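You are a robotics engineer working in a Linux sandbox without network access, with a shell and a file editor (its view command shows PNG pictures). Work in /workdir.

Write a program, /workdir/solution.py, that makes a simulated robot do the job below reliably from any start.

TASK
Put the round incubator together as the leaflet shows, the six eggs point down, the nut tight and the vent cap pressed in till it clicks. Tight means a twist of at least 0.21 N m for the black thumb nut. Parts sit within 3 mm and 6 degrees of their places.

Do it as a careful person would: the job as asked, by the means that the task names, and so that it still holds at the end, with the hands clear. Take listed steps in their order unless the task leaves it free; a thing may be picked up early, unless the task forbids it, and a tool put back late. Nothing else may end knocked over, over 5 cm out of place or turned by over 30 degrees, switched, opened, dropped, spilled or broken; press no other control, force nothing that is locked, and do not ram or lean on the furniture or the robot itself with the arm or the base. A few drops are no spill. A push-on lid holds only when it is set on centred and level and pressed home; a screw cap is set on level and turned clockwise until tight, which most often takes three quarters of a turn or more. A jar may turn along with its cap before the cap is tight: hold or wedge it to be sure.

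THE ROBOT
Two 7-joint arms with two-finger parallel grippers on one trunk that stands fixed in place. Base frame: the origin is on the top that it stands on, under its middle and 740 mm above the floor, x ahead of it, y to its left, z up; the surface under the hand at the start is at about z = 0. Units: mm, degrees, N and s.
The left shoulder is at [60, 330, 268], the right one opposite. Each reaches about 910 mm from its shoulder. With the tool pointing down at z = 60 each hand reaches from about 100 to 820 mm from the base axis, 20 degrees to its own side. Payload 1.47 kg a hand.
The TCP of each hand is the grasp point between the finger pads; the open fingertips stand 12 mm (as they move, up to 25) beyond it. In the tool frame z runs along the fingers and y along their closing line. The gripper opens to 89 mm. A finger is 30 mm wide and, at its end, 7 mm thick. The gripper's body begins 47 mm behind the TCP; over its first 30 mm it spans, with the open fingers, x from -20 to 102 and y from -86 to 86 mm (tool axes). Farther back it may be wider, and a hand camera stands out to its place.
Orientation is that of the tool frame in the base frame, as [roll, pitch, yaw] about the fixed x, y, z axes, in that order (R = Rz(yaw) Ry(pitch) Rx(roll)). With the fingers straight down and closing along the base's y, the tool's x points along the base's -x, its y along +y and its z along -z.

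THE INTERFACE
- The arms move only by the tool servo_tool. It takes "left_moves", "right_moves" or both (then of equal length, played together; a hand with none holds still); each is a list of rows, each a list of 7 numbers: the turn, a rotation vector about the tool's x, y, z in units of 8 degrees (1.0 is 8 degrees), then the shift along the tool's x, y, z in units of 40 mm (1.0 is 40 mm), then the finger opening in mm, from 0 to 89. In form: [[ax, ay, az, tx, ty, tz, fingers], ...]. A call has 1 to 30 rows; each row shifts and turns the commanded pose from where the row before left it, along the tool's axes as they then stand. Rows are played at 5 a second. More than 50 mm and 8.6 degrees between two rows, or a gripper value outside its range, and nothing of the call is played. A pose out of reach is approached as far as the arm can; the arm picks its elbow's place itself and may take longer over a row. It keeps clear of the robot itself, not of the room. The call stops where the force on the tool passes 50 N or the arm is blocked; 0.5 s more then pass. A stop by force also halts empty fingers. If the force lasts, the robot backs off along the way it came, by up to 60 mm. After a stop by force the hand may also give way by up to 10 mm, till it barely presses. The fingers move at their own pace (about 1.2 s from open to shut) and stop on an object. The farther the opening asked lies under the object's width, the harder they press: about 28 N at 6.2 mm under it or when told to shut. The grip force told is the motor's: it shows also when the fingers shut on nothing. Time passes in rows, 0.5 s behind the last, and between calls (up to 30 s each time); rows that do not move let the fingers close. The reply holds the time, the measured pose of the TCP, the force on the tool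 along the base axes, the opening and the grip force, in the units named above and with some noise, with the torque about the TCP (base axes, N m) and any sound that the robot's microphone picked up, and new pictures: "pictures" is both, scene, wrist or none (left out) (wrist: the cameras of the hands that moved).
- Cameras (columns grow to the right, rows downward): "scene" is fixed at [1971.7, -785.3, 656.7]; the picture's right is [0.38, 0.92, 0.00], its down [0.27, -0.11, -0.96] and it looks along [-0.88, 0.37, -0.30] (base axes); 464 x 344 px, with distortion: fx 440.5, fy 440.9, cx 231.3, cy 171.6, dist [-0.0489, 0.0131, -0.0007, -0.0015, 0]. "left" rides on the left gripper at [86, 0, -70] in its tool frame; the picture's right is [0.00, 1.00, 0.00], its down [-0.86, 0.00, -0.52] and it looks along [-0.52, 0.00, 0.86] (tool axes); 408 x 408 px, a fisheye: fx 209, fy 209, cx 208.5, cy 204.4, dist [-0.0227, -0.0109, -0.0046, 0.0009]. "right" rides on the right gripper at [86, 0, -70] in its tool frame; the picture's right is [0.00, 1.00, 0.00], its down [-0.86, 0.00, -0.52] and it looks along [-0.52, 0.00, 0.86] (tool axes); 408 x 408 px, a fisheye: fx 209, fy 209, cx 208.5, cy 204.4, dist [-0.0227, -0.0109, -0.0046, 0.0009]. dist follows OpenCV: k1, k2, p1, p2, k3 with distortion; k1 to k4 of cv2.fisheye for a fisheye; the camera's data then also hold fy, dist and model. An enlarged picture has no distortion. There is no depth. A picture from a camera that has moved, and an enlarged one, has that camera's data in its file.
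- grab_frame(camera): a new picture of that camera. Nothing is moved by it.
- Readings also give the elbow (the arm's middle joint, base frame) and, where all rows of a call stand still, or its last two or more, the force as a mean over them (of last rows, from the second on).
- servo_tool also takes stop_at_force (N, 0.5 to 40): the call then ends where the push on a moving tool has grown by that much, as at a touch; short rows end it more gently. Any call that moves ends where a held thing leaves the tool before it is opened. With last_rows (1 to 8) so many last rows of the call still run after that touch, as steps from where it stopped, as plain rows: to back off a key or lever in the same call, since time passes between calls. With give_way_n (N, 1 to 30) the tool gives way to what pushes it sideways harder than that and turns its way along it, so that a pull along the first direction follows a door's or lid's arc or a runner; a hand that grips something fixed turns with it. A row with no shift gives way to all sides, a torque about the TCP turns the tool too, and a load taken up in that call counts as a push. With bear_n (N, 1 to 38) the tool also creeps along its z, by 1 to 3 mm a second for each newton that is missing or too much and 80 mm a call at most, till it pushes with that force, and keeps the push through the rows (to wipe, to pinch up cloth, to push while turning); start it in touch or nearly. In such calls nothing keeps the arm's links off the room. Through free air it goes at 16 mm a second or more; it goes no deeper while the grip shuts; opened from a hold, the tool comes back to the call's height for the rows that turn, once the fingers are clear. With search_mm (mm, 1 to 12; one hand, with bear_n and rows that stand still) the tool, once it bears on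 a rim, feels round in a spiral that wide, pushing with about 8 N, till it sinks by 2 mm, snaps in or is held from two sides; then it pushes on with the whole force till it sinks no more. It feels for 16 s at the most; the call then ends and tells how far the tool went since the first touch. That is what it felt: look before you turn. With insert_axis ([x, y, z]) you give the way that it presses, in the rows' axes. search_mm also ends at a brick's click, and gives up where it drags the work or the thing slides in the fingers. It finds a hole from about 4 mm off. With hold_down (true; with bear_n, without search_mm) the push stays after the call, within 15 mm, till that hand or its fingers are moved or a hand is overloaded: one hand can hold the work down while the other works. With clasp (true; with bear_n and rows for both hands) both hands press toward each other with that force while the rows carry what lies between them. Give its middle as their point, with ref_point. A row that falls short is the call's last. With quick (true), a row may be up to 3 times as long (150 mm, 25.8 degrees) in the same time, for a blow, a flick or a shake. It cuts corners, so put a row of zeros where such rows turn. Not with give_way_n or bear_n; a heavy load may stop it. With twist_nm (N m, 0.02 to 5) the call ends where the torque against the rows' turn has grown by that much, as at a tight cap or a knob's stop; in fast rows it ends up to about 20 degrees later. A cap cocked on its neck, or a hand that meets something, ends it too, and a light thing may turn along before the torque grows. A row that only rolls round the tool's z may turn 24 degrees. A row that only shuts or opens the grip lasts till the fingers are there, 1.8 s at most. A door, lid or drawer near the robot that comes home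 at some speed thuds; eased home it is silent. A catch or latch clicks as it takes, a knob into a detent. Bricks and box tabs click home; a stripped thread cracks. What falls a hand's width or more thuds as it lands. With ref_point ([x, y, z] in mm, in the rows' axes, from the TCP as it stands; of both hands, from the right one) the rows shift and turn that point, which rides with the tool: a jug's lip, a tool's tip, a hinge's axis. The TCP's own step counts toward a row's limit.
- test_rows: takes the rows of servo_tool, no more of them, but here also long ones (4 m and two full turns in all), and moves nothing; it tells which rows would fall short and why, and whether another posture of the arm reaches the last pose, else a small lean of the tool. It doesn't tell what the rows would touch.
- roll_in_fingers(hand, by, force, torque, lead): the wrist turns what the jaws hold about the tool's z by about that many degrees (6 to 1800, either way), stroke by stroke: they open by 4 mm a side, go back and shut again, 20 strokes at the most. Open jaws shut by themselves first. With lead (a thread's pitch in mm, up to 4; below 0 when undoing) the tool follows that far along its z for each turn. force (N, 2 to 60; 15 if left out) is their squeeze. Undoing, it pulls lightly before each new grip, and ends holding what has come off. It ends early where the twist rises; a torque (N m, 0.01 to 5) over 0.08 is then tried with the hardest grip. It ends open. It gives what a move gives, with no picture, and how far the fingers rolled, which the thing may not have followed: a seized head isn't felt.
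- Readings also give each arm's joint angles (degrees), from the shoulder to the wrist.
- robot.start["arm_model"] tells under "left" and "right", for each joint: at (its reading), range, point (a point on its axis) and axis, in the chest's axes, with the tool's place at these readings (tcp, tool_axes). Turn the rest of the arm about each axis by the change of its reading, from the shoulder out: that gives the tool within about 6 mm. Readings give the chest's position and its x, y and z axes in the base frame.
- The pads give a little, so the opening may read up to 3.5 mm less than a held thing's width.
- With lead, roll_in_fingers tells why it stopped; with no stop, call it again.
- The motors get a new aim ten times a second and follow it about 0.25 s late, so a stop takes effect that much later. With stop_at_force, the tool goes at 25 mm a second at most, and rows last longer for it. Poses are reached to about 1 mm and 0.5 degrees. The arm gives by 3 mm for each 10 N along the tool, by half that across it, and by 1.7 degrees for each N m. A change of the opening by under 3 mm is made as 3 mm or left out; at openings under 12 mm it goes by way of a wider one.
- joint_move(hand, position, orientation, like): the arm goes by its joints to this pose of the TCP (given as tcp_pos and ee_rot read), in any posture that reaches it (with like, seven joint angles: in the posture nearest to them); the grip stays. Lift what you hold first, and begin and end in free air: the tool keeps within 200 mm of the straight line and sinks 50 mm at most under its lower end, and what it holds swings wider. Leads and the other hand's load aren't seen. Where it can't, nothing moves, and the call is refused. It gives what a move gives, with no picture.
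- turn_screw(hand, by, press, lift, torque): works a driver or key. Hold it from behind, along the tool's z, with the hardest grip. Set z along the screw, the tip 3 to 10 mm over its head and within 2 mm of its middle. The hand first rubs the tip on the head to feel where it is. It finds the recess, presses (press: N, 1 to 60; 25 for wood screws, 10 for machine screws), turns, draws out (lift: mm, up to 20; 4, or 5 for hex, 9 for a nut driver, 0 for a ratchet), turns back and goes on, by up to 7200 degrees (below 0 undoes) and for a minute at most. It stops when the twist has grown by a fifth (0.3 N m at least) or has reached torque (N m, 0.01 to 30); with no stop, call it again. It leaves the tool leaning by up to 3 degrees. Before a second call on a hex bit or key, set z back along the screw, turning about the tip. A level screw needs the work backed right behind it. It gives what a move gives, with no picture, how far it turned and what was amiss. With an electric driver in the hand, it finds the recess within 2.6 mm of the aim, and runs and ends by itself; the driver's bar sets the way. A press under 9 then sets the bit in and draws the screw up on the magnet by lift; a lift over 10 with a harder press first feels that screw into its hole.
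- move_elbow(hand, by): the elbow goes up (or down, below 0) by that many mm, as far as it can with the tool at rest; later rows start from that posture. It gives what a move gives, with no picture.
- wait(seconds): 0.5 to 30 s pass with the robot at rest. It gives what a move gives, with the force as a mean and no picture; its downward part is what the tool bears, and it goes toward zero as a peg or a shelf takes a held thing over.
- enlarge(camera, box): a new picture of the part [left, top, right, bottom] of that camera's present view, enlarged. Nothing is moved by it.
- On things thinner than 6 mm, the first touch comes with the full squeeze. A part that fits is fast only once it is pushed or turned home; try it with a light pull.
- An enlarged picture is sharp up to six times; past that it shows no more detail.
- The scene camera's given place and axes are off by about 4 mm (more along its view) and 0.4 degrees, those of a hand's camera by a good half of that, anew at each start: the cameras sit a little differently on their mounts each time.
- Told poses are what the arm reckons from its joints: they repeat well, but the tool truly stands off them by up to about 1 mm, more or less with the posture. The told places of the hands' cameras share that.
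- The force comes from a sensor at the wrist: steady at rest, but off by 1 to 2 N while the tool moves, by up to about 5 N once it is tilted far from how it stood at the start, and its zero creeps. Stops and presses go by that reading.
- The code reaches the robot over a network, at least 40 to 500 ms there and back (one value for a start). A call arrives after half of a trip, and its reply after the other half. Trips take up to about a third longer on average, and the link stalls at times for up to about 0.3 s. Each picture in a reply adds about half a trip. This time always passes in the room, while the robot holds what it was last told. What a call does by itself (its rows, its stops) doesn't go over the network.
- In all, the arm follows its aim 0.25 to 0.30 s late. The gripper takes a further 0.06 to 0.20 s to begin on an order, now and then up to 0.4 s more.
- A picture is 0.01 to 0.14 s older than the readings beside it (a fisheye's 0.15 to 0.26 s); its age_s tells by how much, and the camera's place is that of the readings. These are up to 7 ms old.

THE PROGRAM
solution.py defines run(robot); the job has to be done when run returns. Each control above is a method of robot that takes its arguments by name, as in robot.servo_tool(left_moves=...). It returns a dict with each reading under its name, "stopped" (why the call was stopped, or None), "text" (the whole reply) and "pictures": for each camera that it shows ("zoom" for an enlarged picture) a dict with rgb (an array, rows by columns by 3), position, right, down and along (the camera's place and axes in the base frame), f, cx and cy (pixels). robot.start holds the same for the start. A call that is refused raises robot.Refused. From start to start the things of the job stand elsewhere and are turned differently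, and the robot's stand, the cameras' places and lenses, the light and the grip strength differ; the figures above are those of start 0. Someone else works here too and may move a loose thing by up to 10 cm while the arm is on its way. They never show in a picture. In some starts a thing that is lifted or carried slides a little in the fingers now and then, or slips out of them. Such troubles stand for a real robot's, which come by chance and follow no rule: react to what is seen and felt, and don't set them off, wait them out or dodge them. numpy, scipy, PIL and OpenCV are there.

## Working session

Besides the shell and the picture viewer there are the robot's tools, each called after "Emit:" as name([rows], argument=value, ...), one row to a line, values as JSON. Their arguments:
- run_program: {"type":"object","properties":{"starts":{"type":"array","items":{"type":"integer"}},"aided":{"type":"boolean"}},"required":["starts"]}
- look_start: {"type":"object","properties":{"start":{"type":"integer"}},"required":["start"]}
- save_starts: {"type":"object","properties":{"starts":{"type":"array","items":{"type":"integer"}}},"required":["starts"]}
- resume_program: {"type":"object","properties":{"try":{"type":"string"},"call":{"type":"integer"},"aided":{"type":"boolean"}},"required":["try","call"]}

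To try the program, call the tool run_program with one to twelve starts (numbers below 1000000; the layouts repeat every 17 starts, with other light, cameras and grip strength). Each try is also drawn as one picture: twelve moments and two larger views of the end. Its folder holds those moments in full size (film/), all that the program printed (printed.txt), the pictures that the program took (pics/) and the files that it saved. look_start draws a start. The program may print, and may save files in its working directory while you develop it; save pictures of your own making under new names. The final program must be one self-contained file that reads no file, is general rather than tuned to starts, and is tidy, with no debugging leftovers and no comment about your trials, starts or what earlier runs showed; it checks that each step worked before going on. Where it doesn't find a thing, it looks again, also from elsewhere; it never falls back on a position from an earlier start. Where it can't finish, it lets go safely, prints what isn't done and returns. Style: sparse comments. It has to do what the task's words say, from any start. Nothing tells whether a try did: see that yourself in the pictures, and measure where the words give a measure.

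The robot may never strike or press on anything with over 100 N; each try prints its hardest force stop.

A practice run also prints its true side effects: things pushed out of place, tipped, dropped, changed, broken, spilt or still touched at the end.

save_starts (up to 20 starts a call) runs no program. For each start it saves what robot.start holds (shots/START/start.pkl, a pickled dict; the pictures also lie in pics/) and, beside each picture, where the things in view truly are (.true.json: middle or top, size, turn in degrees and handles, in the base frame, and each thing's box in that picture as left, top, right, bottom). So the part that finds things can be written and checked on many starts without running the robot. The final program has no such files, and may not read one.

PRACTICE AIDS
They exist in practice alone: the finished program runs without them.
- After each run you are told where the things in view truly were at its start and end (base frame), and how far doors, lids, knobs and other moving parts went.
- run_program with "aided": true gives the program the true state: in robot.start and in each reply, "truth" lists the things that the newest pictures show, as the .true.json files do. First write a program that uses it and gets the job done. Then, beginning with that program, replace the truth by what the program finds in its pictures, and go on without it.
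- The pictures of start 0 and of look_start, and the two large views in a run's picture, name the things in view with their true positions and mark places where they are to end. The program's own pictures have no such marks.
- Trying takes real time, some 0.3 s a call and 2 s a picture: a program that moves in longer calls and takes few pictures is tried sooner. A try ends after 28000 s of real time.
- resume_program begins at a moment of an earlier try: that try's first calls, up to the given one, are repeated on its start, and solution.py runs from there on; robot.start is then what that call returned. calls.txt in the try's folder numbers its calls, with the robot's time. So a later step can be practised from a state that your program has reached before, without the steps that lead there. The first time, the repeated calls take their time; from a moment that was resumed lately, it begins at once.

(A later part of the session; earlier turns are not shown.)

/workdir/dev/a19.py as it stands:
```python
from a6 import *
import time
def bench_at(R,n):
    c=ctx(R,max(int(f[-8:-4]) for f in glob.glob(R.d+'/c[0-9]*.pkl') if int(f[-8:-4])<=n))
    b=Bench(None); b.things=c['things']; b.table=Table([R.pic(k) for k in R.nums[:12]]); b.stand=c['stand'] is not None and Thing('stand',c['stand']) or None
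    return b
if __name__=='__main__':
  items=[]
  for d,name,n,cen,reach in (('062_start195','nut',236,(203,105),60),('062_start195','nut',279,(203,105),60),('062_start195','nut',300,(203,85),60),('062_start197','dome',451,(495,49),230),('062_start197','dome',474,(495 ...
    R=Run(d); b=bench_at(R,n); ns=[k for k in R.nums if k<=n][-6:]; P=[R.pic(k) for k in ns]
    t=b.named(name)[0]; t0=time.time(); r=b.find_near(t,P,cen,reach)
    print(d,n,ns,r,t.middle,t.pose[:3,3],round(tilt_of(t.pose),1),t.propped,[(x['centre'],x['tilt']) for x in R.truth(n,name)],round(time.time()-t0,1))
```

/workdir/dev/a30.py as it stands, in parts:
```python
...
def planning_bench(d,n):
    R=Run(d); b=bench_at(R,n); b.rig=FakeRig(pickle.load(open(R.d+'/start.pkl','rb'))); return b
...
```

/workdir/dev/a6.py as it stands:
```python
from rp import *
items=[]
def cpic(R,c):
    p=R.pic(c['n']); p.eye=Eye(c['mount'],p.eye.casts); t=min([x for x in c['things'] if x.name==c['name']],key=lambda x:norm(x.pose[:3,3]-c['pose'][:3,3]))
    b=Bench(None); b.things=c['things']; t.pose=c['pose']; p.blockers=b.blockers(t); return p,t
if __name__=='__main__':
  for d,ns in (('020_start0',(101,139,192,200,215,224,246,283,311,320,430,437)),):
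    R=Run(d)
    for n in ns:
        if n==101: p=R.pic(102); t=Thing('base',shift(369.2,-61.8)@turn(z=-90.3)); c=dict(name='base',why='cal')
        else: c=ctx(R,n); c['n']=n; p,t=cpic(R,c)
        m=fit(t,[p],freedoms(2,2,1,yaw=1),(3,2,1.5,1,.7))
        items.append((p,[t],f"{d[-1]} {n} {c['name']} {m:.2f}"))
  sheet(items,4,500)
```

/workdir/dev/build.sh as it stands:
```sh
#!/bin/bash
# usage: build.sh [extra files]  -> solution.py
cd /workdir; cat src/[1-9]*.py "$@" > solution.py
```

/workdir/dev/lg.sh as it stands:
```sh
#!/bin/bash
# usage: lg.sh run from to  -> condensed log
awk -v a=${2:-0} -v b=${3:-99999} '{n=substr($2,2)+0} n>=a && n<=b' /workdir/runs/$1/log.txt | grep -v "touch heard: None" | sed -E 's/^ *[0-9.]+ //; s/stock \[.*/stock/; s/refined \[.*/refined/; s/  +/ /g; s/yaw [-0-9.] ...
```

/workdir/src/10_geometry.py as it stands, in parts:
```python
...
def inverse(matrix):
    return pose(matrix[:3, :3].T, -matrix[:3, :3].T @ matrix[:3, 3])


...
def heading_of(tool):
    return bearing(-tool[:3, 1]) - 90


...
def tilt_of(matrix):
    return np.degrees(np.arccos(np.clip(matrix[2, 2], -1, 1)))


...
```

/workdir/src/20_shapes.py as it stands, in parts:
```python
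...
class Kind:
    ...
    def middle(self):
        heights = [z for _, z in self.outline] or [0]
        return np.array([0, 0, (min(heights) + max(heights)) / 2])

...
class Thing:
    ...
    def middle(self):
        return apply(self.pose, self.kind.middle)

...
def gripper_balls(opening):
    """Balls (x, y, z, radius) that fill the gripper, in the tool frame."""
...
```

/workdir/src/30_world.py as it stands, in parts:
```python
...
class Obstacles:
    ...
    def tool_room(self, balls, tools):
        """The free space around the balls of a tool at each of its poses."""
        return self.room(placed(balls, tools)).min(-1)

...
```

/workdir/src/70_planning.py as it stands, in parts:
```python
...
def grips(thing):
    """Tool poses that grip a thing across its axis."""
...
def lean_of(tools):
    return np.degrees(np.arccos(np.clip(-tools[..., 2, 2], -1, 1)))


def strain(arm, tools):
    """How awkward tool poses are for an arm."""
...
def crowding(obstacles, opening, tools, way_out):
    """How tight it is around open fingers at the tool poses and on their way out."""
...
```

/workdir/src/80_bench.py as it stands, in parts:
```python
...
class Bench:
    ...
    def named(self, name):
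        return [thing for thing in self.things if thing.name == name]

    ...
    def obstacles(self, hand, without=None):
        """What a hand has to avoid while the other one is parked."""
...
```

```bash
cd /workdir; sed -n 1,300p src/90_job.py
```

```text
# ---------------------------------------------------------------- the job

OUTLOOKS = ((20, 310, 0), (62, 295, 0), (50, 400, 0), (35, 520, 15), (26, 640, 35), PARKED)
SEATED = 4.5        # a part that stops higher than this over its seat is not in
PECKS = [*polar(0.8, range(0, 360, 60)), *polar(1.6, range(0, 360, 30))]
NUT_HOME = 76       # the nut's height when it is run down
NUT_LEAD = 1.0
TIGHT = 0.29        # N m, with a margin for the noise in the readings


class Job:
    def __init__(self, robot):
        self.rig = Rig(robot)
        self.bench = Bench(self.rig)
        self.parked = set()
        self.load = None            # the working hand and the thing that it holds
        self.held = None            # that thing's pose in the tool frame
        self.missed = {}            # things that were not found in their places, and by which hand
        self.side_views = {}        # of things that have fallen over and were not touched since
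        self.unchecked = set()      # parts that were seen in their seats from one side only
        self.base_seen = False      # whether the base was looked for since the last part went on
        self.searches = 0           # how often since then no part was found that could be taken
        self.stand_home = None      # where the leaflet's stand belongs, once it has been lifted aside

    # Getting about with empty hands

    def rise(self, hand):
        rig, tool, obstacles = self.rig, self.rig.tool(hand), self.bench.obstacles(hand)
        if tool[2, 3] < 100:
            rig.go(hand, max((upward(tool, 60), backward(tool, 60)),
                             key=lambda end: obstacles.tool_room(gripper_balls(rig.opening[hand]), end)), within=12)
        for enough in (HIGH - 15, HIGH - 60, HIGH - 160):
            tool = rig.tool(hand)
            if tool[2, 3] > enough:
                return
            way = self.bench.things and way_up(rig.arms[hand], obstacles, rig.joints(hand), tool, rig.opening[hand])
            with suppress(Trouble):
                return rig.go(hand, way[0] if way else upward(tool, HIGH - tool[2, 3]), within=12)
            rig.call("move_elbow", hand=hand, by=120)
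        raise Trouble(f"the {hand} hand does not get up")

    def park(self, hand):
        if hand not in self.parked:
            self.rise(hand)
            target = outlook(self.rig.arms[hand], *PARKED)
            self.rig.swing(hand, target, self.rig.arms[hand].posture(target))
            self.parked.add(hand)

    def arrive(self, hand, entry, joints):
        self.park(HANDS[hand == "left"])
        self.rise(hand)
        self.parked.discard(hand)
        self.rig.swing(hand, entry, joints)

    def approach(self, hand, hover, entry, opening, onward=()):
        """Goes to a pose over the table, straight if it is near and else by the entry, provided that it can go onward."""
        rig, arm, obstacles = self.rig, self.rig.arms[hand], self.bench.obstacles(hand)
        path, planned = spaced([rig.tool(hand), hover], 12), arm.follow(entry[1], spaced([entry[0], hover], 30))
        near = hand not in self.parked and len(path) <= 16 and obstacles.tool_room(gripper_balls(opening), path).min() > 8
        posture = passable(arm, obstacles, rig.joints(hand), path) if near and planned else None
        if posture is None or np.abs(posture - planned[-1]).max() > 30:
            self.arrive(hand, *entry)
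        if not rig.can_follow(hand, [hover, *onward]):
            raise Trouble(f"the {hand} arm cannot go the planned way")
        rig.opening[hand] = opening
        rig.go(hand, hover)
        postures = arm.follow(rig.joints(hand), spaced([hover, *onward[:1]], 25))
        if postures and obstacles.arm_room(arm, postures) < 0:
            raise Trouble(f"the {hand} arm would not stay clear on its way down")

    def make_room(self):
        for hand in HANDS:
            self.rise(hand)
        for hand in ("right", "left", "right"):
            with suppress(Trouble):
                self.park(hand)
        if len(self.parked) < 2:
            raise Trouble("the arms could not be parked")

    # Looking

    def survey(self):
        pictures = []
        for hand, view in product(HANDS, OUTLOOKS):
            target = outlook(self.rig.arms[hand], *view)
            self.arrive(hand, target, self.rig.arms[hand].posture(target))
            self.rig.grip(hand, 89)
            pictures.append(self.rig.frame(hand))
        return pictures

    def look_around(self, hand, thing):
        """Whole and enlarged views of a thing, from as many as three sides."""
        rig, arm, obstacles = self.rig, self.rig.arms[hand], self.bench.obstacles(hand)
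        ahead, pictures = bearing(thing.pose[:3, 3] - arm.shoulder), []
        for side in (-105, 0, 105):
            for lean, height in product((0, 12, 24, 36), (140, 180, 230)):
                hover = (shift(*thing.middle) @ turn(*polar(lean, ahead - 90)) @ pointing_down(ahead + side)
                         @ shift(-20, 0, -height))
                handy = obstacles.tool_room(gripper_balls(89), hover) > 15 and strain(arm, hover[None])[0] < 25
                approach = handy and way_in(arm, obstacles, backward(hover, -BACK_OFF), 89)
                if approach:
                    with suppress(Trouble):
                        self.approach(hand, hover, approach[1], 89)
                        pictures += [rig.frame(hand), rig.zoom(hand, thing.middle, min(thing.kind.radius + 30, 85))]
                    break
        for picture in pictures:
            picture.blockers = self.bench.blockers(thing)
        return pictures

    def views_of(self, hand, thing):
        """Views of a thing from two sides at least, by this hand or else by the other; or none."""
        for looker in (hand, HANDS[hand == "left"]):
            if len(pictures := self.look_around(looker, thing)) >= 4:
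                return pictures
        return []

    def calibrate(self, hand):
        """Finds how the camera sits on the hand, from views of the base or else of the carousel."""
        for thing in self.bench.named("base") + self.bench.named("carousel"):
            pictures, eye, loose = self.look_around(hand, thing), self.rig.eyes[hand], freedoms(4, 4, yaw=3)
            if len(pictures) < 4:
                continue
            eye.mount, rough, results = np.zeros(6), copy(thing), []
            fit(rough, pictures, loose, (10, 7, 5), thing.kind.colour)
            for depth in (0, -5, 5):
                eye.mount, trial = depth * np.array([-0.52, 0, 0.86, 0, 0, 0]), copy(rough)
                met = fit(trial, pictures, loose, (6, 5, 4, 3, 2.5, 2, 1.5, 1, 0.7, 0.7), calibrate=True)
                results.append((met, trial.pose, eye.mount))
            met, thing.pose, eye.mount = max(results, key=lambda result: result[0])
            if met < 0.55:
                eye.mount = np.zeros(6)
                raise Trouble(f"the {thing.name} is not where it was seen")
            return

    def get_bearings(self):
        self.make_room()
        pictures = self.survey()
        self.bench.take_stock(pictures)
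        if not self.bench.named("base"):
            raise Trouble("the base was not found")
        for hand in HANDS[::-1]:
            self.calibrate(hand)
        self.bench.base.seat = np.eye(4)
        self.bench.follow(self.bench.base)
        self.bench.refine(pictures)
        return True

    def close_up(self, hand, thing, centre=None):
        """An enlarged view of a thing, or of its part around a centre."""
        radius = thing.kind.radius + 26
        picture = self.rig.zoom(hand, *((thing.middle, radius) if centre is None else (centre, min(radius, 80))))
        picture.blockers = self.bench.blockers(thing)
        return picture

    def locate(self, hand, thing, pictures):
        """Finds out from close views how and where exactly a loose thing lies."""
        trial = copy(thing)
        if self.bench.examine(trial, pictures) < 0.5:
            self.bench.mistakes.append(copy(thing))
            raise Missing(hand, thing)
        thing.pose = trial.pose

    def measure(self, hand, thing, centre=None, lean=0):
        """The exact pose of a thing that should be within a few millimetres of its place, at its known height."""
        picture, yaw = self.close_up(hand, thing, centre), bool(thing.kind.turns)
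        freedom = freedoms(2, 2, 0.8, lean, lean, yaw, pivot=thing.middle - thing.pose[:3, 3])
        trials = [copy(thing), copy(thing)]
        search(trials[1], [picture], 8, 1, (-6, -3, 0, 3, 6) if thing.name == "carousel" else (0,))
        met, trial = max(((fit(trial, [picture], freedom), trial) for trial in trials), key=lambda pair: pair[0])
        if met < 0.5:
            raise Missing(hand, thing)
        return upward(trial.pose, thing.middle[2] - trial.middle[2])

    def find_again(self, hand, thing):
        """Looks for a thing that is not where it was: around the hand, on the base, and all over the table."""
        rig, bench = self.rig, self.bench
        rig.call("wait", seconds=2)
        self.rise(hand)
        rig.grip(hand, 89)
        if thing.seat is not None:
            if not (bench.find_base([rig.frame(hand)]) or bench.find_base(self.survey())):
                raise Trouble("the base was not found again")
            if not bench.mounted("carousel") and (pictures := self.look_around(hand, bench.base)):
                match(bench.base, pictures, turned=True)
                bench.follow(bench.base)
            self.base_seen = True
            return
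        if thing.name == "egg" and bench.counts["egg"] > COUNTS["egg"] - rig.crashes:
            bench.counts["egg"] -= 1
            bench.things.remove(thing)
            raise Trouble("an egg has broken")
        last = thing.middle
        leads = [lambda: bench.glimpse(thing, rig.frame(hand)), lambda: self.inspect(hand, thing, bench.base)]
        leads = [] if bench.in_well(thing) else leads[::-1 if bench.on_base(thing) else 1]
        if not any(lead() and (thing.seat is not None or self.inspect(hand, thing, thing)) for lead in leads):
            bench.take_stock(self.survey())
        elif norm(thing.middle - last) > 5:
            thing.refused = []

    def inspect(self, hand, thing, place):
        """Looks from several sides for a thing on the base or at its own place; gives whether it may be there."""
        if not (pictures := self.views_of(hand, place)):
            return place is thing
        self.side_views[thing] = pictures[1::2] * (place is thing)
        return self.bench.find_near(thing, pictures, place.middle, 45 if place is thing else 125 + thing.kind.extent)

    def draw_back(self):
        """Shifts the held thing out of the camera's view of what is under it; gives whether there is room for that."""
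        (hand, thing), rig = self.load, self.rig
        obstacles, tool = self.bench.obstacles(hand, thing), rig.tool(hand)
        path = spaced([tool, shift(*polar(-40, heading_of(tool))) @ tool], 15)
        balls = np.vstack([gripper_balls(thing.kind.width), carried_balls(thing, inverse(self.held), 0)])
        if obstacles.tool_room(balls, path).min() < 8 or passable(rig.arms[hand], obstacles, rig.joints(hand), path) is None:
            return False
        rig.go(hand, path[-1])
        thing.pose = rig.tool(hand) @ self.held
        return True

    def check_guide(self, hand, thing, goal):
        """Measures anew where the base stands, by the part that takes the thing."""
        centre = goal[:3, 3] + polar(thing.kind.radius, heading_of(self.rig.tool(hand)), 10)
        (guide,) = self.bench.mounted(GUIDES[thing.name])
        for again in (False, True):
            if not again or thing.name == "carousel" and self.draw_back():
                with suppress(Missing):
                    guide.pose = self.measure(hand, guide, centre)
                    return self.bench.follow(guide)
        if not self.base_seen:
            self.bench.find_base([self.rig.frame(hand)])
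            raise Missing(hand, self.bench.base)

    def check_hold(self):
        """Measures how the thing sits between the fingers."""
        hand, thing = self.load
        tool = self.rig.tool(hand)
        thing.pose = tool @ self.held
        picture = self.close_up(hand, thing)
        yaw, pivot = 2 * bool(thing.kind.turns), thing.middle - thing.pose[:3, 3]
        best = copy(thing)
        met = fit(best, [picture], freedoms(1, 1, 0.6, 0, 0.5, yaw, tool, pivot))
        best.pose = upward(best.pose, thing.middle[2] - best.middle[2])
        sweeps = [(15, 1.5, range(-16, 17, 8), tool @ turn(x=90), colour) for colour in (thing.kind.colour, None)]
        for sweep in [*sweeps, (4, 0.8)] * (met < 0.75):
            slid = copy(thing)
            search(slid, [picture], *sweep)
            slid_met = fit(slid, [picture], freedoms(3, 1, 3, 0, 6, yaw, tool, pivot), (3, 2.5, 2, 1.5, 1, 0.7, 0.7))
            if slid_met > max(met + min(0.06 + norm(slid.middle - best.middle) / 40, 0.3), 0.55):
                best, met = slid, slid_met
        if met < 0.35:
            raise Trouble(f"the {thing.name} does not sit in the fingers as it should")
        thing.pose, self.held = best.pose, inverse(tool) @ best.pose

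    # Handling

    def take(self, plan):
        """Grips the plan's thing; gives False where it does not lie as the plan assumed."""
        rig, thing, hand, kind = self.rig, plan.thing, plan.hand, plan.thing.kind
        grip = thing.pose @ plan.grasp
        thing.refused.append((hand, grip))
        self.approach(hand, backward(grip, BACK_OFF), plan.entry, thing.opening, [grip, *plan.path, plan.goal @ plan.grasp])
        views = [view for view in self.side_views.pop(thing, []) if view.eye is rig.eyes[hand]] + [self.close_up(hand, thing)]
        self.locate(hand, thing, views)
        doubtful = tilt_of(thing.pose) > DOUBTFUL and len(views) == 1
        if doubtful:
            views += self.look_around(hand, thing)[1::2]
            self.locate(hand, thing, views)
            self.bench.book(thing)
        if doubtful or differ(grip, thing.pose @ plan.grasp, 5, 8):
            thing.refused.pop()
            self.side_views[thing] = views[:4] * (doubtful or len(views) > 1)
            return False
        grip = thing.pose @ plan.grasp
        rig.go(hand, backward(grip, BACK_OFF - 25))
        rig.move(hand, grip, stride=5, stop_at_force=5)
        thing.pose = self.measure(hand, thing)
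        if differ(rig.tool(hand), thing.pose @ plan.grasp, 3.5, 10):
            raise Trouble(f"the fingers did not get around the {thing.name}")
        self.load, self.held = (hand, thing), inverse(rig.tool(hand)) @ thing.pose
        self.held[1, 3] -= apply(self.held, kind.middle)[1]
        if abs(rig.grip(hand, kind.width - kind.squeeze) - kind.width + 0.5) > 3 or not rig.gripping(hand):
            self.let_go()
            raise Trouble(f"the fingers did not close on the {thing.name}")
        return True

    def height_over(self, goal):
        """How far the held thing is above its goal."""
        hand, thing = self.load
        if not self.rig.gripping(hand):
            raise Trouble(f"the {thing.name} slipped out")
        thing.pose = self.rig.tool(hand) @ self.held
        return thing.pose[2, 3] - goal[2, 3]

    def lower(self, goal, lead):
        """Sets the held thing down at the goal; where it meets the rim of its guide, it tries places close around."""
        (hand, thing), rig = self.load, self.rig
        target, gently = goal @ inverse(self.held), {"stop_at_force": 3 if thing.name == "egg" else 4.5}
        rig.go(hand, upward(target, rig.tool(hand)[2, 3] - target[2, 3]), within=1.5)
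        if not rig.move(hand, upward(target, lead + 4), stride=5, **gently)["stopped"]:
```

```bash
cd /workdir; sed -n 301,600p src/90_job.py
```

```text
            rig.go(hand, upward(target, lead + 4), within=0.5)
            rig.move(hand, upward(target, -4), stride=3, **gently)
        for aside in PECKS:
            height = self.height_over(goal)
            if thing.name == "egg" or not SEATED < height < lead + 3:
                break
            aim = shift(*aside) @ target
            rig.move(hand, upward(rig.tool(hand), 3), upward(aim, height + 3), upward(aim, -4), stride=2.2, **gently)

    def let_go(self):
        hand, thing = self.load
        self.rig.grip(hand, thing.kind.release)
        self.load = None

    def come_to_rim(self, path):
        """Carries an egg along the low part of its path into the base; gives the safest way on from there."""
        (hand, egg), rig = self.load, self.rig
        low = np.flatnonzero(apply(np.array(path) @ self.held, [egg.kind.middle])[:, 0, 2] < 70)
        if len(low):
            rig.go(hand, *path[:low[-1] + 1], stride=30)
            self.check_hold()
            path = path[low[-1]:]
        return way_over_rim(rig.arms[hand], self.bench.obstacles(hand, egg), rig.joints(hand), self.bench.base.pose,
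                            egg, rig.tool(hand), path[-1]) or path

    def deliver(self, plan):
        rig, bench, thing, hand = self.rig, self.bench, plan.thing, plan.hand
        path = plan.path
        for _ in range(5):
            seat = inverse(bench.base.pose) @ plan.goal
            if thing.name == "egg" and plan.final and not bench.on_base(thing):
                path = self.come_to_rim(path)
            rig.go(hand, *path, stride=30)
            self.check_hold()
            if plan.final:
                self.check_guide(hand, thing, plan.goal)
            goal = bench.base.pose @ seat if plan.final else plan.goal
            if differ(plan.goal @ plan.grasp, goal @ inverse(self.held), 6, 6):
                plan = bench.plan_onward(hand, thing, AIMS if plan.final else AIMS[1:])
                path = plan.path
                continue
            plan.goal, path = goal, [rig.tool(hand)]
            self.lower(goal, thing.kind.lead if plan.final else 1)
            if self.height_over(goal) < (SEATED if plan.final else 7):
                break
            path.insert(0, upward(rig.tool(hand), path[0][2, 3] - rig.tool(hand)[2, 3]))
        else:
            raise Trouble(f"the {thing.name} did not go in")
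        self.let_go()
        thing.pose, thing.refused = shift(*(thing.pose - goal)[:2, 3]) @ goal, []
        rig.go(hand, upward(rig.tool(hand), BACK_OFF))
        if not plan.final:
            thing.pose = thing.kind.resting(thing.pose, *thing.middle[:2])
        else:
            found = self.measure(hand, thing, lean=5)
            if norm(apply(found, thing.kind.middle) - thing.middle) > 4 or tilt_of(found) > 15:
                raise Missing(hand, thing)
            if tilt_of(found) > DOUBTFUL:
                thing.pose = found
            else:
                thing.seat, self.base_seen, self.searches = seat, False, 0
                self.unchecked.add(thing)

    @contextmanager
    def braced(self):
        """Reports what goes wrong inside, and notes what has to be looked for."""
        try:
            yield
        except Trouble as trouble:
            print(trouble)
            if isinstance(trouble, Missing):
                self.missed[trouble.thing] = trouble.hand

    def unload(self):
        """Sets down what is still held; by feel, and an egg on the spot, if it is not clear how it sits in the fingers."""
        (hand, thing), rig = self.load, self.rig
        thing.pose = rig.tool(hand) @ self.held
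        if rig.gripping(hand):
            with self.braced():
                plan = self.bench.plan_onward(hand, thing, AIMS[1:])
                try:
                    self.check_hold()
                except Trouble:
                    if thing.name != "egg":
                        rig.go(hand, *upward(np.array(plan.path), thing.kind.extent - 20), stop_at_force=8)
                else:
                    self.deliver(plan)
        if self.load:
            if rig.gripping(hand):
                rig.move(hand, upward(rig.tool(hand), -rig.tool(hand)[2, 3]), stride=5, stop_at_force=8)
            thing.pose, self.missed[thing] = rig.tool(hand) @ self.held, hand
            self.let_go()

    def recover(self):
        if self.load:
            self.unload()
        while self.missed:
            thing, hand = self.missed.popitem()
            if thing in self.bench.things:
                self.find_again(hand, thing)

    def push(self, plan):
        """Pushes a thing clear of what it lies against."""
        rig, thing, hand = self.rig, plan.thing, plan.hand
        start = thing.pose @ plan.grasp
        self.approach(hand, backward(start, BACK_OFF), plan.entry, 0, [start, *plan.path])
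        self.missed[thing] = hand
        if not rig.move(hand, start, stride=5, stop_at_force=4)["stopped"]:
            rig.move(hand, plan.path[-1], stride=5, stop_at_force=6)
            thing.pose = plan.goal
        rig.move(hand, backward(rig.tool(hand), BACK_OFF))

    def move_stand(self, home=None):
        """Lifts the leaflet's stand home, or else aside."""
        rig, stand = self.rig, self.bench.stand
        plan = plan_stand_move(self.bench, self.bench.stand_places(home))
        if not plan:
            raise Trouble("no way to move the leaflet's stand was found")
        hand, grip, end = plan.hand, stand.pose @ plan.grasp, plan.goal @ plan.grasp
        self.approach(hand, backward(grip, BACK_OFF), plan.entry, STAND_OPENING, [grip, *plan.path, end])
        if self.stand_home is None:
            self.stand_home = levelled(stand.pose)
        if not rig.move(hand, grip, stride=5, stop_at_force=3)["stopped"] and 0.5 < rig.grip(hand, 0) < 8:
            with self.braced():
                rig.go(hand, *plan.path, stride=8, twirl=2)
            rig.move(hand, upward(rig.tool(hand), -40), stride=3, stop_at_force=3)
        rig.grip(hand, STAND_OPENING)
        stand.pose = rig.tool(hand) @ inverse(plan.grasp)
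        rig.move(hand, backward(rig.tool(hand), BACK_OFF))
        self.bench.take_stock(self.survey())

    # The steps

    def free_parts(self):
        """Lifts the leaflet's stand aside if it rests on something; gives whether that is not needed."""
        if not self.bench.stand or not 2.8 < tilt_of(self.bench.stand.pose) < 20:
            return True
        self.move_stand()
        return False

    def restore_stand(self):
        if not self.bench.stand:
            self.bench.take_stock(self.survey())
        elif differ(self.bench.stand.pose, self.stand_home, 35, 15):
            self.move_stand(self.stand_home)
        else:
            return True
        return False

    def mount(self, name):
        """Makes one move towards having all parts of a kind in their places; gives whether they are."""
        bench = self.bench
        loose = [thing for thing in bench.named(name) if thing.seat is None]
        toppled = [thing for thing in loose if thing.stance != "upright" and not thing.propped]
        if plan := bench.plan(loose):
            if self.take(plan):
                self.deliver(plan)
        elif plan := toppled and plan_push(bench, toppled[0]):
            self.push(plan)
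        elif len(bench.mounted(name)) < bench.counts[name]:
            self.searches += 1
            bench.take_stock(self.survey())
            fallen = Thing(name, bench.base.pose)
            if len(bench.named(name)) < bench.counts[name] and self.inspect(HANDS[0], fallen, bench.base):
                bench.things.append(fallen)
            elif self.searches == 2 and bench.stand and tilt_of(bench.stand.pose) < 20:
                self.move_stand()
        return len(bench.mounted(name)) == bench.counts[name]

    def mount_eggs(self):
        """Once all eggs are in, looks at them from several sides, as one view does not show every lean."""
        bench = self.bench
        if self.mount("egg") and self.unchecked:
            pictures = self.views_of(min(HANDS, key=lambda hand: hand in self.parked), bench.mounted("carousel")[0])[1::2]
            for egg in self.unchecked & set(bench.mounted("egg")):
                seen = copy(egg)
                for picture in pictures:
                    picture.blockers = bench.blockers(egg)
                if pictures and match_propped(seen, pictures) > 0.5 and tilt_of(seen.pose) > ASKEW:
                    egg.pose, egg.seat = seen.pose, None
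            self.unchecked.clear()
        return len(bench.mounted("egg")) == bench.counts["egg"]

    def hover_over(self, thing, height, opening):
        """Brings the handier hand upright over a mounted thing; gives it and its pose at a height in that thing's frame."""
        choices = []
        for (hand, arm), side in product(self.rig.arms.items(), (-30, 0, -60, 30, -90, 60)):
            tool = shift(*apply(thing.pose, (0, 0, height))) @ pointing_down(bearing(thing.pose[:3, 3] - arm.shoulder) + side)
            choices.append((strain(arm, tool[None])[0] + 2 * (hand in self.parked), hand, tool))
        for _, hand, tool in sorted(choices, key=lambda choice: choice[0]):
            approach = way_in(self.rig.arms[hand], self.bench.obstacles(hand), tool, opening)
            if approach:
                self.approach(hand, upward(tool, 45), approach[1], opening, [tool])
                thing.pose = self.measure(hand, thing)
                return hand, shift(*apply(thing.pose, (0, 0, height))) @ pose(tool[:3, :3])
        raise Trouble(f"no hand can get over the {thing.name}")

    def twist_firmly(self, hand):
        """Turns what is between the fingers on, bearing down so that the base stays; gives the largest twist."""
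        rig = self.rig
        rest, torques = rig.read(hand, "wrist_force"), [rig.read(hand, "ft_torque")[2]]
        rig.grip(hand, 0)
        for down, angle in [(2, 0)] * 2 + [(0, 0)] * 2 + [(0, 3)] * 21:
            rig.creep(hand, np.r_[0.12 * (rig.read(hand, "wrist_force") - rest)[:2], -down], angle)
            torques.append(rig.read(hand, "ft_torque")[2])
            twist = np.convolve(torques, (0.5, 0.5), "valid").max() - np.mean(torques[:5])
            if twist > TIGHT + 0.06:
                break
        return twist

    def tighten(self, name):
        rig, (nut,) = self.rig, self.bench.mounted(name)
        height, opening = NUT_HOME + 5 - nut.seat[2, 3] + fingertip(nut.kind.width), nut.kind.width + 12
        hand, grip = self.hover_over(nut, height, opening)
        self.missed[nut] = hand
        if rig.move(hand, grip, stride=5, stop_at_force=5)["stopped"]:
            raise Trouble("the fingers did not get around the nut")
        for _ in range(10):
            reply = rig.call("roll_in_fingers", hand=hand, by=360, force=20, torque=0.1, lead=NUT_LEAD)
            nut.seat = shift(z=max(nut.seat[2, 3] - NUT_LEAD * reply.get("fingers rolled", 0) / 360, NUT_HOME + 2))
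            rig.go(hand, shift(*grip[:3, 3]) @ pointing_down(heading_of(rig.tool(hand)) + 40), within=1.5)
            if reply["stopped"]:
                break
        tight = self.twist_firmly(hand) > TIGHT and nut.seat[2, 3] < NUT_HOME + 3
        rig.grip(hand, opening)
        rig.go(hand, upward(rig.tool(hand), BACK_OFF))
        if tight:
            nut.seat = shift(z=NUT_HOME)
        return tight

    def press_home(self, name):
        rig, (cap,) = self.rig, self.bench.mounted(name)
        hand, top = self.hover_over(cap, 26 + fingertip(0), 0)
        rig.go(hand, upward(top, 12), within=0.6)
        rest = rig.read(hand, "wrist_force")
        rig.move(hand, upward(top, -5), stride=3, stop_at_force=4)
        heard = None
        for _ in range(14):
            force = rig.read(hand, "wrist_force") - rest
            if heard or force[2] > 44:
                break
            heard = rig.creep(hand, np.r_[0.12 * force[:2], -2.5]).get("heard")
        rig.move(hand, upward(rig.tool(hand), 80))
        if not heard:
            raise Trouble("the cap did not click")
        return True

    def persist(self, tries, action, *arguments):
        """Repeats an action until it is done, and recovers from what goes wrong on the way."""
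        for _ in range(tries):
            with self.braced():
                self.recover()
                if action(*arguments):
                    return True
            if self.searches > 3:
                break
        return False

    def assemble(self):
        """Takes the leaflet's steps in order; gives those that are not done."""
        steps = [("find the base", 3, self.get_bearings),
                 ("free the parts under the leaflet's stand", 4, self.free_parts),
                 ("put the pots in", 30, self.mount, "pot"),
                 ("put the carousel on", 15, self.mount, "carousel"),
                 ("put the nut on", 20, self.mount, "nut"),
                 ("tighten the nut", 6, self.tighten, "nut"),
                 ("put the eggs in", 50, self.mount_eggs),
                 ("put the dome on", 15, self.mount, "dome"),
                 ("put the cap in", 20, self.mount, "cap"),
                 ("press the cap home", 3, self.press_home, "cap")]
        while steps and self.persist(*steps[0][1:]):
            steps.pop(0)
        self.searches = 0
        if self.rig.crashes:
            steps.append(("replace the broken egg",))
        if self.stand_home is not None and not self.persist(4, self.restore_stand):
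            steps.append(("put the leaflet's stand back",))
        return [step[0] for step in steps]


def run(robot):
    job = Job(robot)
    undone = job.assemble()
    with job.braced():
        if job.load:
            job.unload()
        job.make_room()
    print("Not done: " + "; ".join(undone) if undone else "The incubator is put together.")
```

```bash
cd /workdir; cat dev/a30.py; echo ------; cat dev/a34.py; echo -----; dev/lg.sh 068_start321 300 420 | head -120; python -m pyflakes --version; python -c "import pycodestyle" 
```

```text
from a19 import *
class FakeRig:
    def __init__(s,st): s.arms={h:Arm(st['arm_model'][h],st) for h in HANDS}
def planning_bench(d,n):
    R=Run(d); b=bench_at(R,n); b.rig=FakeRig(pickle.load(open(R.d+'/start.pkl','rb'))); return b
if __name__=='__main__':
    b=planning_bench('063_start308',602); t=b.named('nut')[0]; print(t.pose[:3,3],t.stance)
    goals,ex=b.goals(t,'tip over'); tools=grips(t); arm=b.rig.arms['left']; ob=b.obstacles('left',t)
    cr=crowding(b.obstacles('left'),t.kind.opening,tools,backward)
    for lean in sorted(set(np.round(lean_of(tools)*np.sign(tools[:,2,0]+1e-9)))):
        idx=[i for i in range(len(tools)) if abs(lean_of(tools[i])*np.sign(tools[i,2,0]+1e-9)-lean)<1]
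        ok=[i for i in idx if np.isfinite(cr[i]) and np.isfinite(strain(arm,tools[i:i+1])[0])]
        hg=[len(handy_goals(arm,ob,t,tools[i],goals,ex)) for i in ok]
        print(lean,len(idx),len(ok),hg)
        if ok:
            ends=goals@inverse(t.pose)@tools[ok[0]]; e=[x for x in ends if lean_of(x)<70 and abs(x[2,1])<.2]
            if e: print('   ends',len(e),lean_of(e[0]),e[0][2,0],ob.tool_room(gripper_balls(t.kind.release),np.array(e)).max())
------
from a30 import *
rng=np.random.default_rng(0)
for d,n in (('065_start227',539),('065_start223',440),('062_start201',430)):
    b=planning_bench(d,n)
    eggs=b.named('egg'); seats=SEATS['egg']
    for e,s in zip(eggs,seats): e.seat=s; e.pose=b.base.pose@s
    for x in b.named('dome')+b.named('cap'):
        if b.on_base(x): b.things.remove(x)
    for wide in (1,0):
        if wide: old=Thing.opening; Thing.opening=property(lambda s:s.kind.opening)
        out=[]
        for e,s in zip(eggs,seats):
            for k in range(3):
                e.seat=None; e.pose=b.base.pose@s@shift(z=27)@turn(*polar(rng.uniform(4.5,12),rng.uniform(0,360)))@shift(z=-26.6)
                p=b.plan([e]); out.append('-' if not p else 'F' if p.final else 'r')
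            e.seat=s; e.pose=b.base.pose@s
        if wide: Thing.opening=old
        print(d,wide,''.join(out),flush=True)
-----
#303 examine 1 egg 0.94 [244.7 67.7 3.7] tilt 1.8 moved [ 1.55 5.14 -0.22]
#303 take False 59.6 0.1
#303 PLAN egg left [244.7 67.7 3.7] tilt 1.8 lean 2 heading -61 -> [524.5 213.4 46. ] tilt 0.0 final
#306 examine 1 egg 0.88 [247.6 66.8 4. ] tilt 4.1 moved [ 2.89 -0.87 0.37]
#320 examine 4 egg 0.93 [245.2 67.4 3.4] tilt 0.6 moved [-2.45 0.63 -0.58]
#320 book egg False
#320 take False 88.4 0.0
#320 PLAN egg left [245.2 67.4 3.4] tilt 0.6 lean 1 heading -61 -> [524.5 213.4 46. ] tilt 0.0 final
#323 examine 5 egg 0.93 [245.1 67.5 3.4] tilt 0.7 moved [-0.06 0.05 -0. ]
#326 measure egg [0.91 0.91] [244.8 67.5 3.4] tilt 0.7 moved [-0.31 0. 0. ]
#327 take True 40.4 16.5
#328 truth hatching egg [590.0, 129.0, 42.0] tilt 1 
#329 hold [0.86] [ 0.85 -0.8 -0.01 -0. 0.11 0. ] width 40.4
#330 truth hatching egg [524.0, 213.0, 110.0] tilt 1 
#331 hold [0.93] [ 0.6 0.13 0. 0. 0.07 -0. ] width 40.4
#332 measure carousel [0.81 0.81] [466.4 211.7 42. ] tilt 0.0 moved [-0.11 -0.72 0. ]
#334 truth hatching egg [524.0, 212.0, 90.0] tilt 1 
#338 truth hatching egg [525.0, 212.0, 74.0] tilt 1 
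#338 lower [ 0.65 -0.05 -0.56] [-0.2 0.1 0.7]
#341 measure egg [0.95 0.95] [524.6 212. 46. ] tilt 1.7 moved [-0.39 -0.56 0.01]
#341 PLAN egg left [100.5 185.2 0. ] tilt 0.0 lean 24 heading -75 -> [438.2 161.1 46. ] tilt 0.0 final
#346 examine 1 egg 0.83 [ 98.4 185.5 0. ] tilt 0.0 moved [-2.07 0.34 0. ]
#349 measure egg [0.81 0.81] [ 98.4 186.2 -0. ] tilt 0.0 moved [-0.01 0.67 -0. ]
#350 take True 41.6 16.2
#351 truth hatching egg [325.0, 190.0, 68.0] tilt 0 
#352 hold [0.79] [ 0.83 -0.59 -0.37 -0. -0.13 -0. ] width 41.6
#353 truth hatching egg [439.0, 161.0, 107.0] tilt 0 
#354 hold [0.74 0.9 0.71 0.93] [ 0.93 -0.03 0.56 -0. -6.33 -0. ] width 41.6
#355 measure carousel [0.81 0.81] [466.1 212.2 42. ] tilt 0.0 moved [-0.29 0.45 0. ]
#355 ONWARD [438. 161.5 46. ] tilt 0.0 final
#356 truth hatching egg [437.0, 161.0, 106.0] tilt 7 
#357 hold [0.79] [ 0.55 0.16 -0.17 0. 0.22 0. ] width 41.6
#358 measure carousel [0.8 0.8] [466.3 212. 42. ] tilt 0.0 moved [ 0.15 -0.18 0. ]
#360 truth hatching egg [438.0, 161.0, 91.0] tilt 6 
#364 truth hatching egg [438.0, 161.0, 74.0] tilt 6 
#364 lower [ 0.3 -0.06 -0.25] [-0.4 0.7 0.7]
#367 measure egg [0.95 0.95] [438.4 161.1 46. ] tilt 1.1 moved [-0.07 -0.12 0.01]
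#367 !! no plan [('egg', array([465.6 , 293.72, 78.41]))]
#405 stock
#419 any_way egg 0.88 from [467.15 292.87 87.48] middle [465.67 293.75 78.27] [460.2 308.2 55.6] tilt 34.2 
#419 book egg False
#419 find_near egg 146 True [460.2 308.2 55.6] tilt 34.2 propped
#419 !! no plan [('egg', array([465.67, 293.75, 78.27]))]
python3.13: No module named pyflakes
Traceback (most recent call last):
  File "<string>", line 1, in <module>
    import pycodestyle
ModuleNotFoundError: No module named 'pycodestyle'
```

```bash
cd /workdir; cat dev/dbg.py; cat dev/sm.sh; cat dev/fin.py; cat dev/lg.sh; cat runs/068_start321/printed.txt | tail -30
```

```text
# ---- practice-only logging
import pickle as _pk, time as _time, traceback as _tb
np.set_printoptions(precision=2, suppress=True, linewidth=220, legacy='1.25')
_LOG = open('log.txt', 'w'); _S = dict(n=0, truth={}, t=0, pic=0)
def _log(*a): print(f"{_S['t']:6.1f} #{_S['n']}", *a, file=_LOG, flush=True)
def _ps(m): return f"{m[:3,3].round(1)} tilt {tilt_of(m):.1f} yaw {bearing(m[:,0]):.1f}"
def _wrap(cls, name, after):
    old = getattr(cls, name)
    def new(self, *a, **k):
        try: r = old(self, *a, **k)
        except Trouble as e:
            if not hasattr(e, 'logged'): _log('!!', name, e)
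            e.logged = 1; raise
        after(self, r, *a, **k); return r
    setattr(cls, name, new)
def _call(self, r, control, **k):
    _S['n'] += 1; _S['t'] = r.get('t', _S['t'])
    if r.get('stopped') or r.get('heard'): _log('   ', control, {x: y for x, y in k.items() if 'moves' not in x}, 'stopped:', str(r.get('stopped')).split('; the commanded')[0].replace('the force on the tool changed by as much as was asked', 'touch'), 'heard:', r.get('heard'))
    if 'fall short' in r.get('text', ''): _log('    test', r['text'][:200])
    for cam, p in (r.get('pictures') or {}).items():
        _S['pic'] += 1
        d = dict(p, hand=k.get('camera'), name=f"{_S['n']:04d}", state={x: y for x, y in self.readings.items() if x not in ('pictures', 'text', 'arm_model')})
        _pk.dump(d, open(f"p{_S['n']:04d}.pkl", 'wb'))
    for t in r.get('truth') or ():
        seen = _S['truth'].setdefault(t['name'], [])
        key = (np.array(t['centre']), t['tilt'])
        if not any(norm(key[0] - c) < 2.5 and abs(key[1] - a) < 2 for c, a in seen):
            if _S['pic'] > 12: _log('      truth', t['name'], t['centre'], 'tilt', t['tilt'], 'yaw', t['yaw'])
            seen.append(key)
_wrap(Rig, 'call', _call)
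_fit = fit
def fit(thing, pictures, *a, **k):
    m = _fit(thing, pictures, *a, **k); _S['met'] = m; _S.setdefault('mets', []).append(m); return m
_examine = Bench.examine
def _ex(s, thing, pictures):
    before = thing.pose; m = _examine(s, thing, pictures)
    if len(pictures) < 7: _log('  examine', len(pictures), thing.name, round(m, 2), _ps(thing.pose), 'moved', (thing.pose - before)[:3, 3])
    return m
Bench.examine = _ex
_any = match_any_way
def match_any_way(thing, pictures):
    before = thing.middle; m = _any(thing, pictures); _log('  any_way', thing.name, round(m, 2), 'from', before, 'middle', thing.middle, _ps(thing.pose)); return m
_wrap(Bench, 'book', lambda s, r, t: _log('  book', t.name, t.seat is not None))
_wrap(Bench, 'find_base', lambda s, r, *a: _log('  find_base', r, _ps(s.base.pose)))
_wrap(Bench, 'glimpse', lambda s, r, t, *a: _log('  glimpse', t.name, r, _ps(t.pose)))
def _fob(s, t, pictures, centre, reach):
    _pk.dump(dict(name=t.name, pose=t.pose, centre=centre, reach=reach, views=len(pictures), things=[(x.name, x.pose, x.seat) for x in s.things]), open(f"b{_S['n']:04d}.pkl", 'wb'))
    r = _fob0(s, t, pictures, centre, reach); _log('  find_near', t.name, reach, r, _ps(t.pose), 'propped' * bool(t.propped)); return r
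_fob0 = Bench.find_near; Bench.find_near = _fob
_wrap(Bench, 'take_stock', lambda s, r, *a: _log('stock', [(t.name, t.pose[:2, 3].round().tolist(), round(tilt_of(t.pose))) for t in s.things], s.stand and _ps(s.stand.pose)))
_wrap(Bench, 'plan', lambda s, p, *a: _log('!! no plan', [(t.name, t.middle) for t in a[0]]) if not p else _log('PLAN', p.thing.name, p.hand, _ps(p.thing.pose), 'lean', round(float(lean_of(p.thing.pose @ p.grasp))), 'heading', round(heading_of(p.thing.pose @ p.grasp)), '->', _ps(p.goal), 'final' if p.final else 'relay'))
_wrap(Job, 'calibrate', lambda s, r, h: _log('calibrate', h, np.array(_S['mets'][-3:]), s.rig.eyes[h].mount, _ps(s.bench.base.pose)))
_wrap(Job, 'take', lambda s, r, p: _log('  take', r, s.rig.width(p.hand), s.rig.read(p.hand, 'grip_force')))
_me = Job.measure
def _measure(s, hand, thing, *a, **k):
    _S['mets'] = []
    try: r = _me(s, hand, thing, *a, **k)
    except Trouble: _log('  measure FAILED', thing.name, np.array(_S['mets'])); raise
    _log('  measure', thing.name, np.array(_S['mets']), _ps(r), 'moved', (r - thing.pose)[:3, 3]); return r
Job.measure = _measure
_hold = Job.check_hold
def _check_hold(s):
    hand, thing = s.load; before = s.held; _S['mets'] = []
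    try: _hold(s)
    finally: _log('  hold', np.array(_S['mets']), np.r_[apply(s.held, thing.kind.middle) - apply(before, thing.kind.middle), rotation_vector(s.held @ inverse(before))], 'width', s.rig.width(hand))
Job.check_hold = _check_hold
_wrap(Job, 'lower', lambda s, r, g, *a: _log('  lower', (s.rig.tool(s.load[0]) @ s.held - g)[:3, 3], s.rig.read(s.load[0], 'wrist_force')))
#_wrap(Job, 'feel_in', lambda s, r, g, *a: _log('  feel_in', (s.rig.tool(s.load[0]) @ s.held - g)[:3, 3], s.rig.read(s.load[0], 'wrist_force')))
_wrap(Job, 'tighten', lambda s, r, *a: _log('  tighten', r))
_wrap(Job, 'press_home', lambda s, r, *a: _log('  pressed'))
_wrap(Job, 'find_again', lambda s, r, h, t: _log('  find_again', t.name, _ps(t.pose)))
_psm = plan_stand_move
def plan_stand_move(b, g):
    p = _psm(b, g); _log('STAND', len(g), _ps(b.stand.pose), p and (p.hand, p.grasp[:3, 3], round(float(lean_of(b.stand.pose @ p.grasp))), _ps(p.goal))); return p
_wrap(Job, 'move_stand', lambda *a: 0)
_wrap(Job, 'mount', lambda *a: 0)
_wrap(Job, 'recover', lambda *a: 0)
_wrap(Bench, 'plan_onward', lambda s, p, *a: _log('  ONWARD', _ps(p.goal), 'final' if p.final else 'relay'))
_cu = Job.close_up
def _close_up(s, hand, thing, *a):
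    p = _cu(s, hand, thing, *a)
    _pk.dump(dict(name=thing.name, pose=thing.pose, why='/'.join(f.name for f in _tb.extract_stack()[-6:-1] if f.name[0] != '_' and f.name != 'new'), things=[(t.name, t.pose, t.seat) for t in s.bench.things], mount=s.rig.eyes[hand].mount, stand=s.bench.stand and s.bench.stand.pose), open(f"c{_S['n']:04d}.pkl", 'wb'))
    return p
Job.close_up = _close_up
_run = run
def run(robot):
    _pk.dump(dict(robot.start), open('start.pkl', 'wb'))
    t0 = _time.time()
    try: _run(robot)
    except Exception: _log(_tb.format_exc()); print(_tb.format_exc()[-300:])
    _log('END real', round(_time.time() - t0))
_wrap(Bench, 'refine', lambda s, r, *a: _log('refined', [(t.name, t.pose[:2, 3].round().tolist(), round(tilt_of(t.pose))) for t in s.things], s.stand and _ps(s.stand.pose)))

_wrap(Job, 'twist_firmly', lambda s, r, *a: (_log('  twist', r), print('twist', round(r, 2))))
_pp = plan_push
def plan_push(b, t):
    p = _pp(b, t); _log('PUSH', t.name, t.middle, p and (p.hand, apply(p.goal, t.kind.middle))); return p
_wrap(Job, 'push', lambda *a: 0)
_wrap(Job, 'draw_back', lambda s, r: _log('  draw_back', r))
_mp = match_propped
def match_propped(t, P):
    m = _mp(t, P); _log('  propped', len(P), t.name, round(m, 2), _ps(t.pose)); return m
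#!/bin/bash
# condensed summary of runs: troubles, relays, final tilts
for d in "$@"; do echo "== $d"; dev/lg.sh $(basename $d) | grep -E "!!|relay|STAND|PUSH|FAILED|find_again|END" | cut -c1-170; done
# last true state of each part relative to the base axis, from the pictures' truth
import sys,glob,pickle,numpy as np
for d in sys.argv[1:]:
    last={}
    fs=sorted(glob.glob(d+'/p[0-9]*.pkl'))
    for f in fs[::-1]:
        T=pickle.load(open(f,'rb'))['state'].get('truth') or []
        for t in T:
            L=last.setdefault(t['name'],[])
            n={'hatching egg':6,'water pot':3}.get(t['name'],1)
            if len(L)<n and not any(np.linalg.norm(np.subtract(t['centre'],x['centre']))<15 for x in L): L.append(t)
    print(d,{k:[(int(x['centre'][2]),x['tilt']) for x in v] for k,v in last.items() if k not in('hatching egg holder','round incubator base')}, 'leaflet',[(x['centre'],x['yaw']) for x in last.get('leaflet',[])])
#!/bin/bash
# usage: lg.sh run from to  -> condensed log
awk -v a=${2:-0} -v b=${3:-99999} '{n=substr($2,2)+0} n>=a && n<=b' /workdir/runs/$1/log.txt | grep -v "touch heard: None" | sed -E 's/^ *[0-9.]+ //; s/stock \[.*/stock/; s/refined \[.*/refined/; s/  +/ /g; s/yaw [-0-9.]+ ?//g; s/; the commanded pose.*//' | cut -c1-${W:-170}
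twist 0.37
dropped the egg on purpose
dropped the egg on purpose
Not done: mount_eggs ()
```

```bash
cd /workdir/dev; head -40 a19.py; ./build.sh; cat > a35.py <<'E'
from a30 import *
b=planning_bench('068_start321',367)
print([(t.name,t.middle.round(),round(tilt_of(t.pose)),t.seat is not None) for t in b.things])
t=[e for e in b.named('egg') if e.seat is None][0]
tools=grips(t); up=lean_of(inverse(t.pose)@tools)
for h,arm in b.rig.arms.items():
    st=strain(arm,tools); ob=b.obstacles(h)
    room=ob.tool_room(gripper_balls(t.opening),tools)
    cr=crowding(ob,t.opening,tools,backward)
    print(h,len(tools),np.isfinite(st).sum(),np.isfinite(cr).sum(),(np.isfinite(st)&np.isfinite(cr)).sum(), t.opening)
    for i in np.argsort(-room)[:14]:
        print('  ',round(float(room[i]),1),round(cr[i],1),round(st[i],1),'lean',round(lean_of(tools[i])),'rel',round(up[i]),'heading',round(heading_of(tools[i])),tools[i][:3,2].round(2))
E
python a35.py
```

```text
from a6 import *
import time
def bench_at(R,n):
    c=ctx(R,max(int(f[-8:-4]) for f in glob.glob(R.d+'/c[0-9]*.pkl') if int(f[-8:-4])<=n))
    b=Bench(None); b.things=c['things']; b.table=Table([R.pic(k) for k in R.nums[:12]]); b.stand=c['stand'] is not None and Thing('stand',c['stand']) or None
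    return b
if __name__=='__main__':
  items=[]
  for d,name,n,cen,reach in (('062_start195','nut',236,(203,105),60),('062_start195','nut',279,(203,105),60),('062_start195','nut',300,(203,85),60),('062_start197','dome',451,(495,49),230),('062_start197','dome',474,(495,49),230),('062_start197','dome',533,(495,49),230)):
    R=Run(d); b=bench_at(R,n); ns=[k for k in R.nums if k<=n][-6:]; P=[R.pic(k) for k in ns]
    t=b.named(name)[0]; t0=time.time(); r=b.find_near(t,P,cen,reach)
    print(d,n,ns,r,t.middle,t.pose[:3,3],round(tilt_of(t.pose),1),t.propped,[(x['centre'],x['tilt']) for x in R.truth(n,name)],round(time.time()-t0,1))
[('base', array([466., 212.,  28.]), 0, True), ('carousel', array([466., 212.,  44.]), 0, True), ('dome', array([261., -89.,  85.]), 0, False), ('holder', array([247., 100.,   0.]), 0, False), ('pot', array([870., -25.,  12.]), 0, False), ('pot', array([526., -12.,  12.]), 0, False), ('pot', array([637., 281.,  12.]), 0, False), ('cap', array([863.,  97.,  13.]), 0, False), ('egg', array([408., 211.,  73.]), 0, True), ('egg', array([524., 213.,  73.]), 0, True), ('egg', array([438., 161.,  73.]), 0, False), ('egg', array([466., 294.,  78.]), 34, False), ('egg', array([496., 162.,  73.]), 0, True), ('egg', array([436., 262.,  73.]), 0, True), ('nut', array([466., 212.,  85.]), 0, True)]
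left 264 223 101 84 50.75
   4.0 9.2 4.5 lean 0 rel 0 heading -14 [-0. -0. -1.]
   4.0 9.2 inf lean 0 rel 0 heading -194 [ 0.  0. -1.]
   4.0 13.2 inf lean 12 rel 12 heading -194 [-0.2   0.05 -0.98]
   4.0 13.2 4.9 lean 12 rel 12 heading -14 [-0.2   0.05 -0.98]
   4.0 10.1 inf lean 0 rel 0 heading -209 [ 0.  0. -1.]
   4.0 10.1 4.3 lean 0 rel 0 heading -29 [-0. -0. -1.]
   4.0 8.5 4.8 lean 12 rel 12 heading -29 [-0.18  0.1  -0.98]
   4.0 8.5 inf lean 12 rel 12 heading -209 [-0.18  0.1  -0.98]
   4.0 8.7 18.2 lean 0 rel 0 heading -224 [ 0.  0. -1.]
   4.0 8.7 4.7 lean 0 rel 0 heading -44 [-0. -0. -1.]
   3.9 8.3 5.1 lean 12 rel 12 heading -44 [-0.15  0.14 -0.98]
   3.9 8.3 inf lean 12 rel 12 heading -224 [-0.15  0.14 -0.98]
   3.9 8.3 4.0 lean 12 rel 12 heading -14 [ 0.2  -0.05 -0.98]
   3.9 8.3 inf lean 12 rel 12 heading -194 [ 0.2  -0.05 -0.98]
right 264 204 101 91 50.75
   4.0 9.2 7.9 lean 0 rel 0 heading -14 [-0. -0. -1.]
   4.0 9.2 9.1 lean 0 rel 0 heading -194 [ 0.  0. -1.]
   4.0 13.2 11.7 lean 12 rel 12 heading -194 [-0.2   0.05 -0.98]
   4.0 13.2 10.3 lean 12 rel 12 heading -14 [-0.2   0.05 -0.98]
   4.0 10.1 8.7 lean 0 rel 0 heading -209 [ 0.  0. -1.]
   4.0 10.1 8.3 lean 0 rel 0 heading -29 [-0. -0. -1.]
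   4.0 8.5 8.3 lean 12 rel 12 heading -29 [-0.18  0.1  -0.98]
   4.0 8.5 8.9 lean 12 rel 12 heading -209 [-0.18  0.1  -0.98]
   4.0 8.7 8.3 lean 0 rel 0 heading -224 [ 0.  0. -1.]
   4.0 8.7 8.7 lean 0 rel 0 heading -44 [-0. -0. -1.]
   3.9 8.3 8.5 lean 12 rel 12 heading -44 [-0.15  0.14 -0.98]
   3.9 8.3 8.4 lean 12 rel 12 heading -224 [-0.15  0.14 -0.98]
   3.9 8.3 7.8 lean 12 rel 12 heading -14 [ 0.2  -0.05 -0.98]
   3.9 8.3 8.8 lean 12 rel 12 heading -194 [ 0.2  -0.05 -0.98]
```

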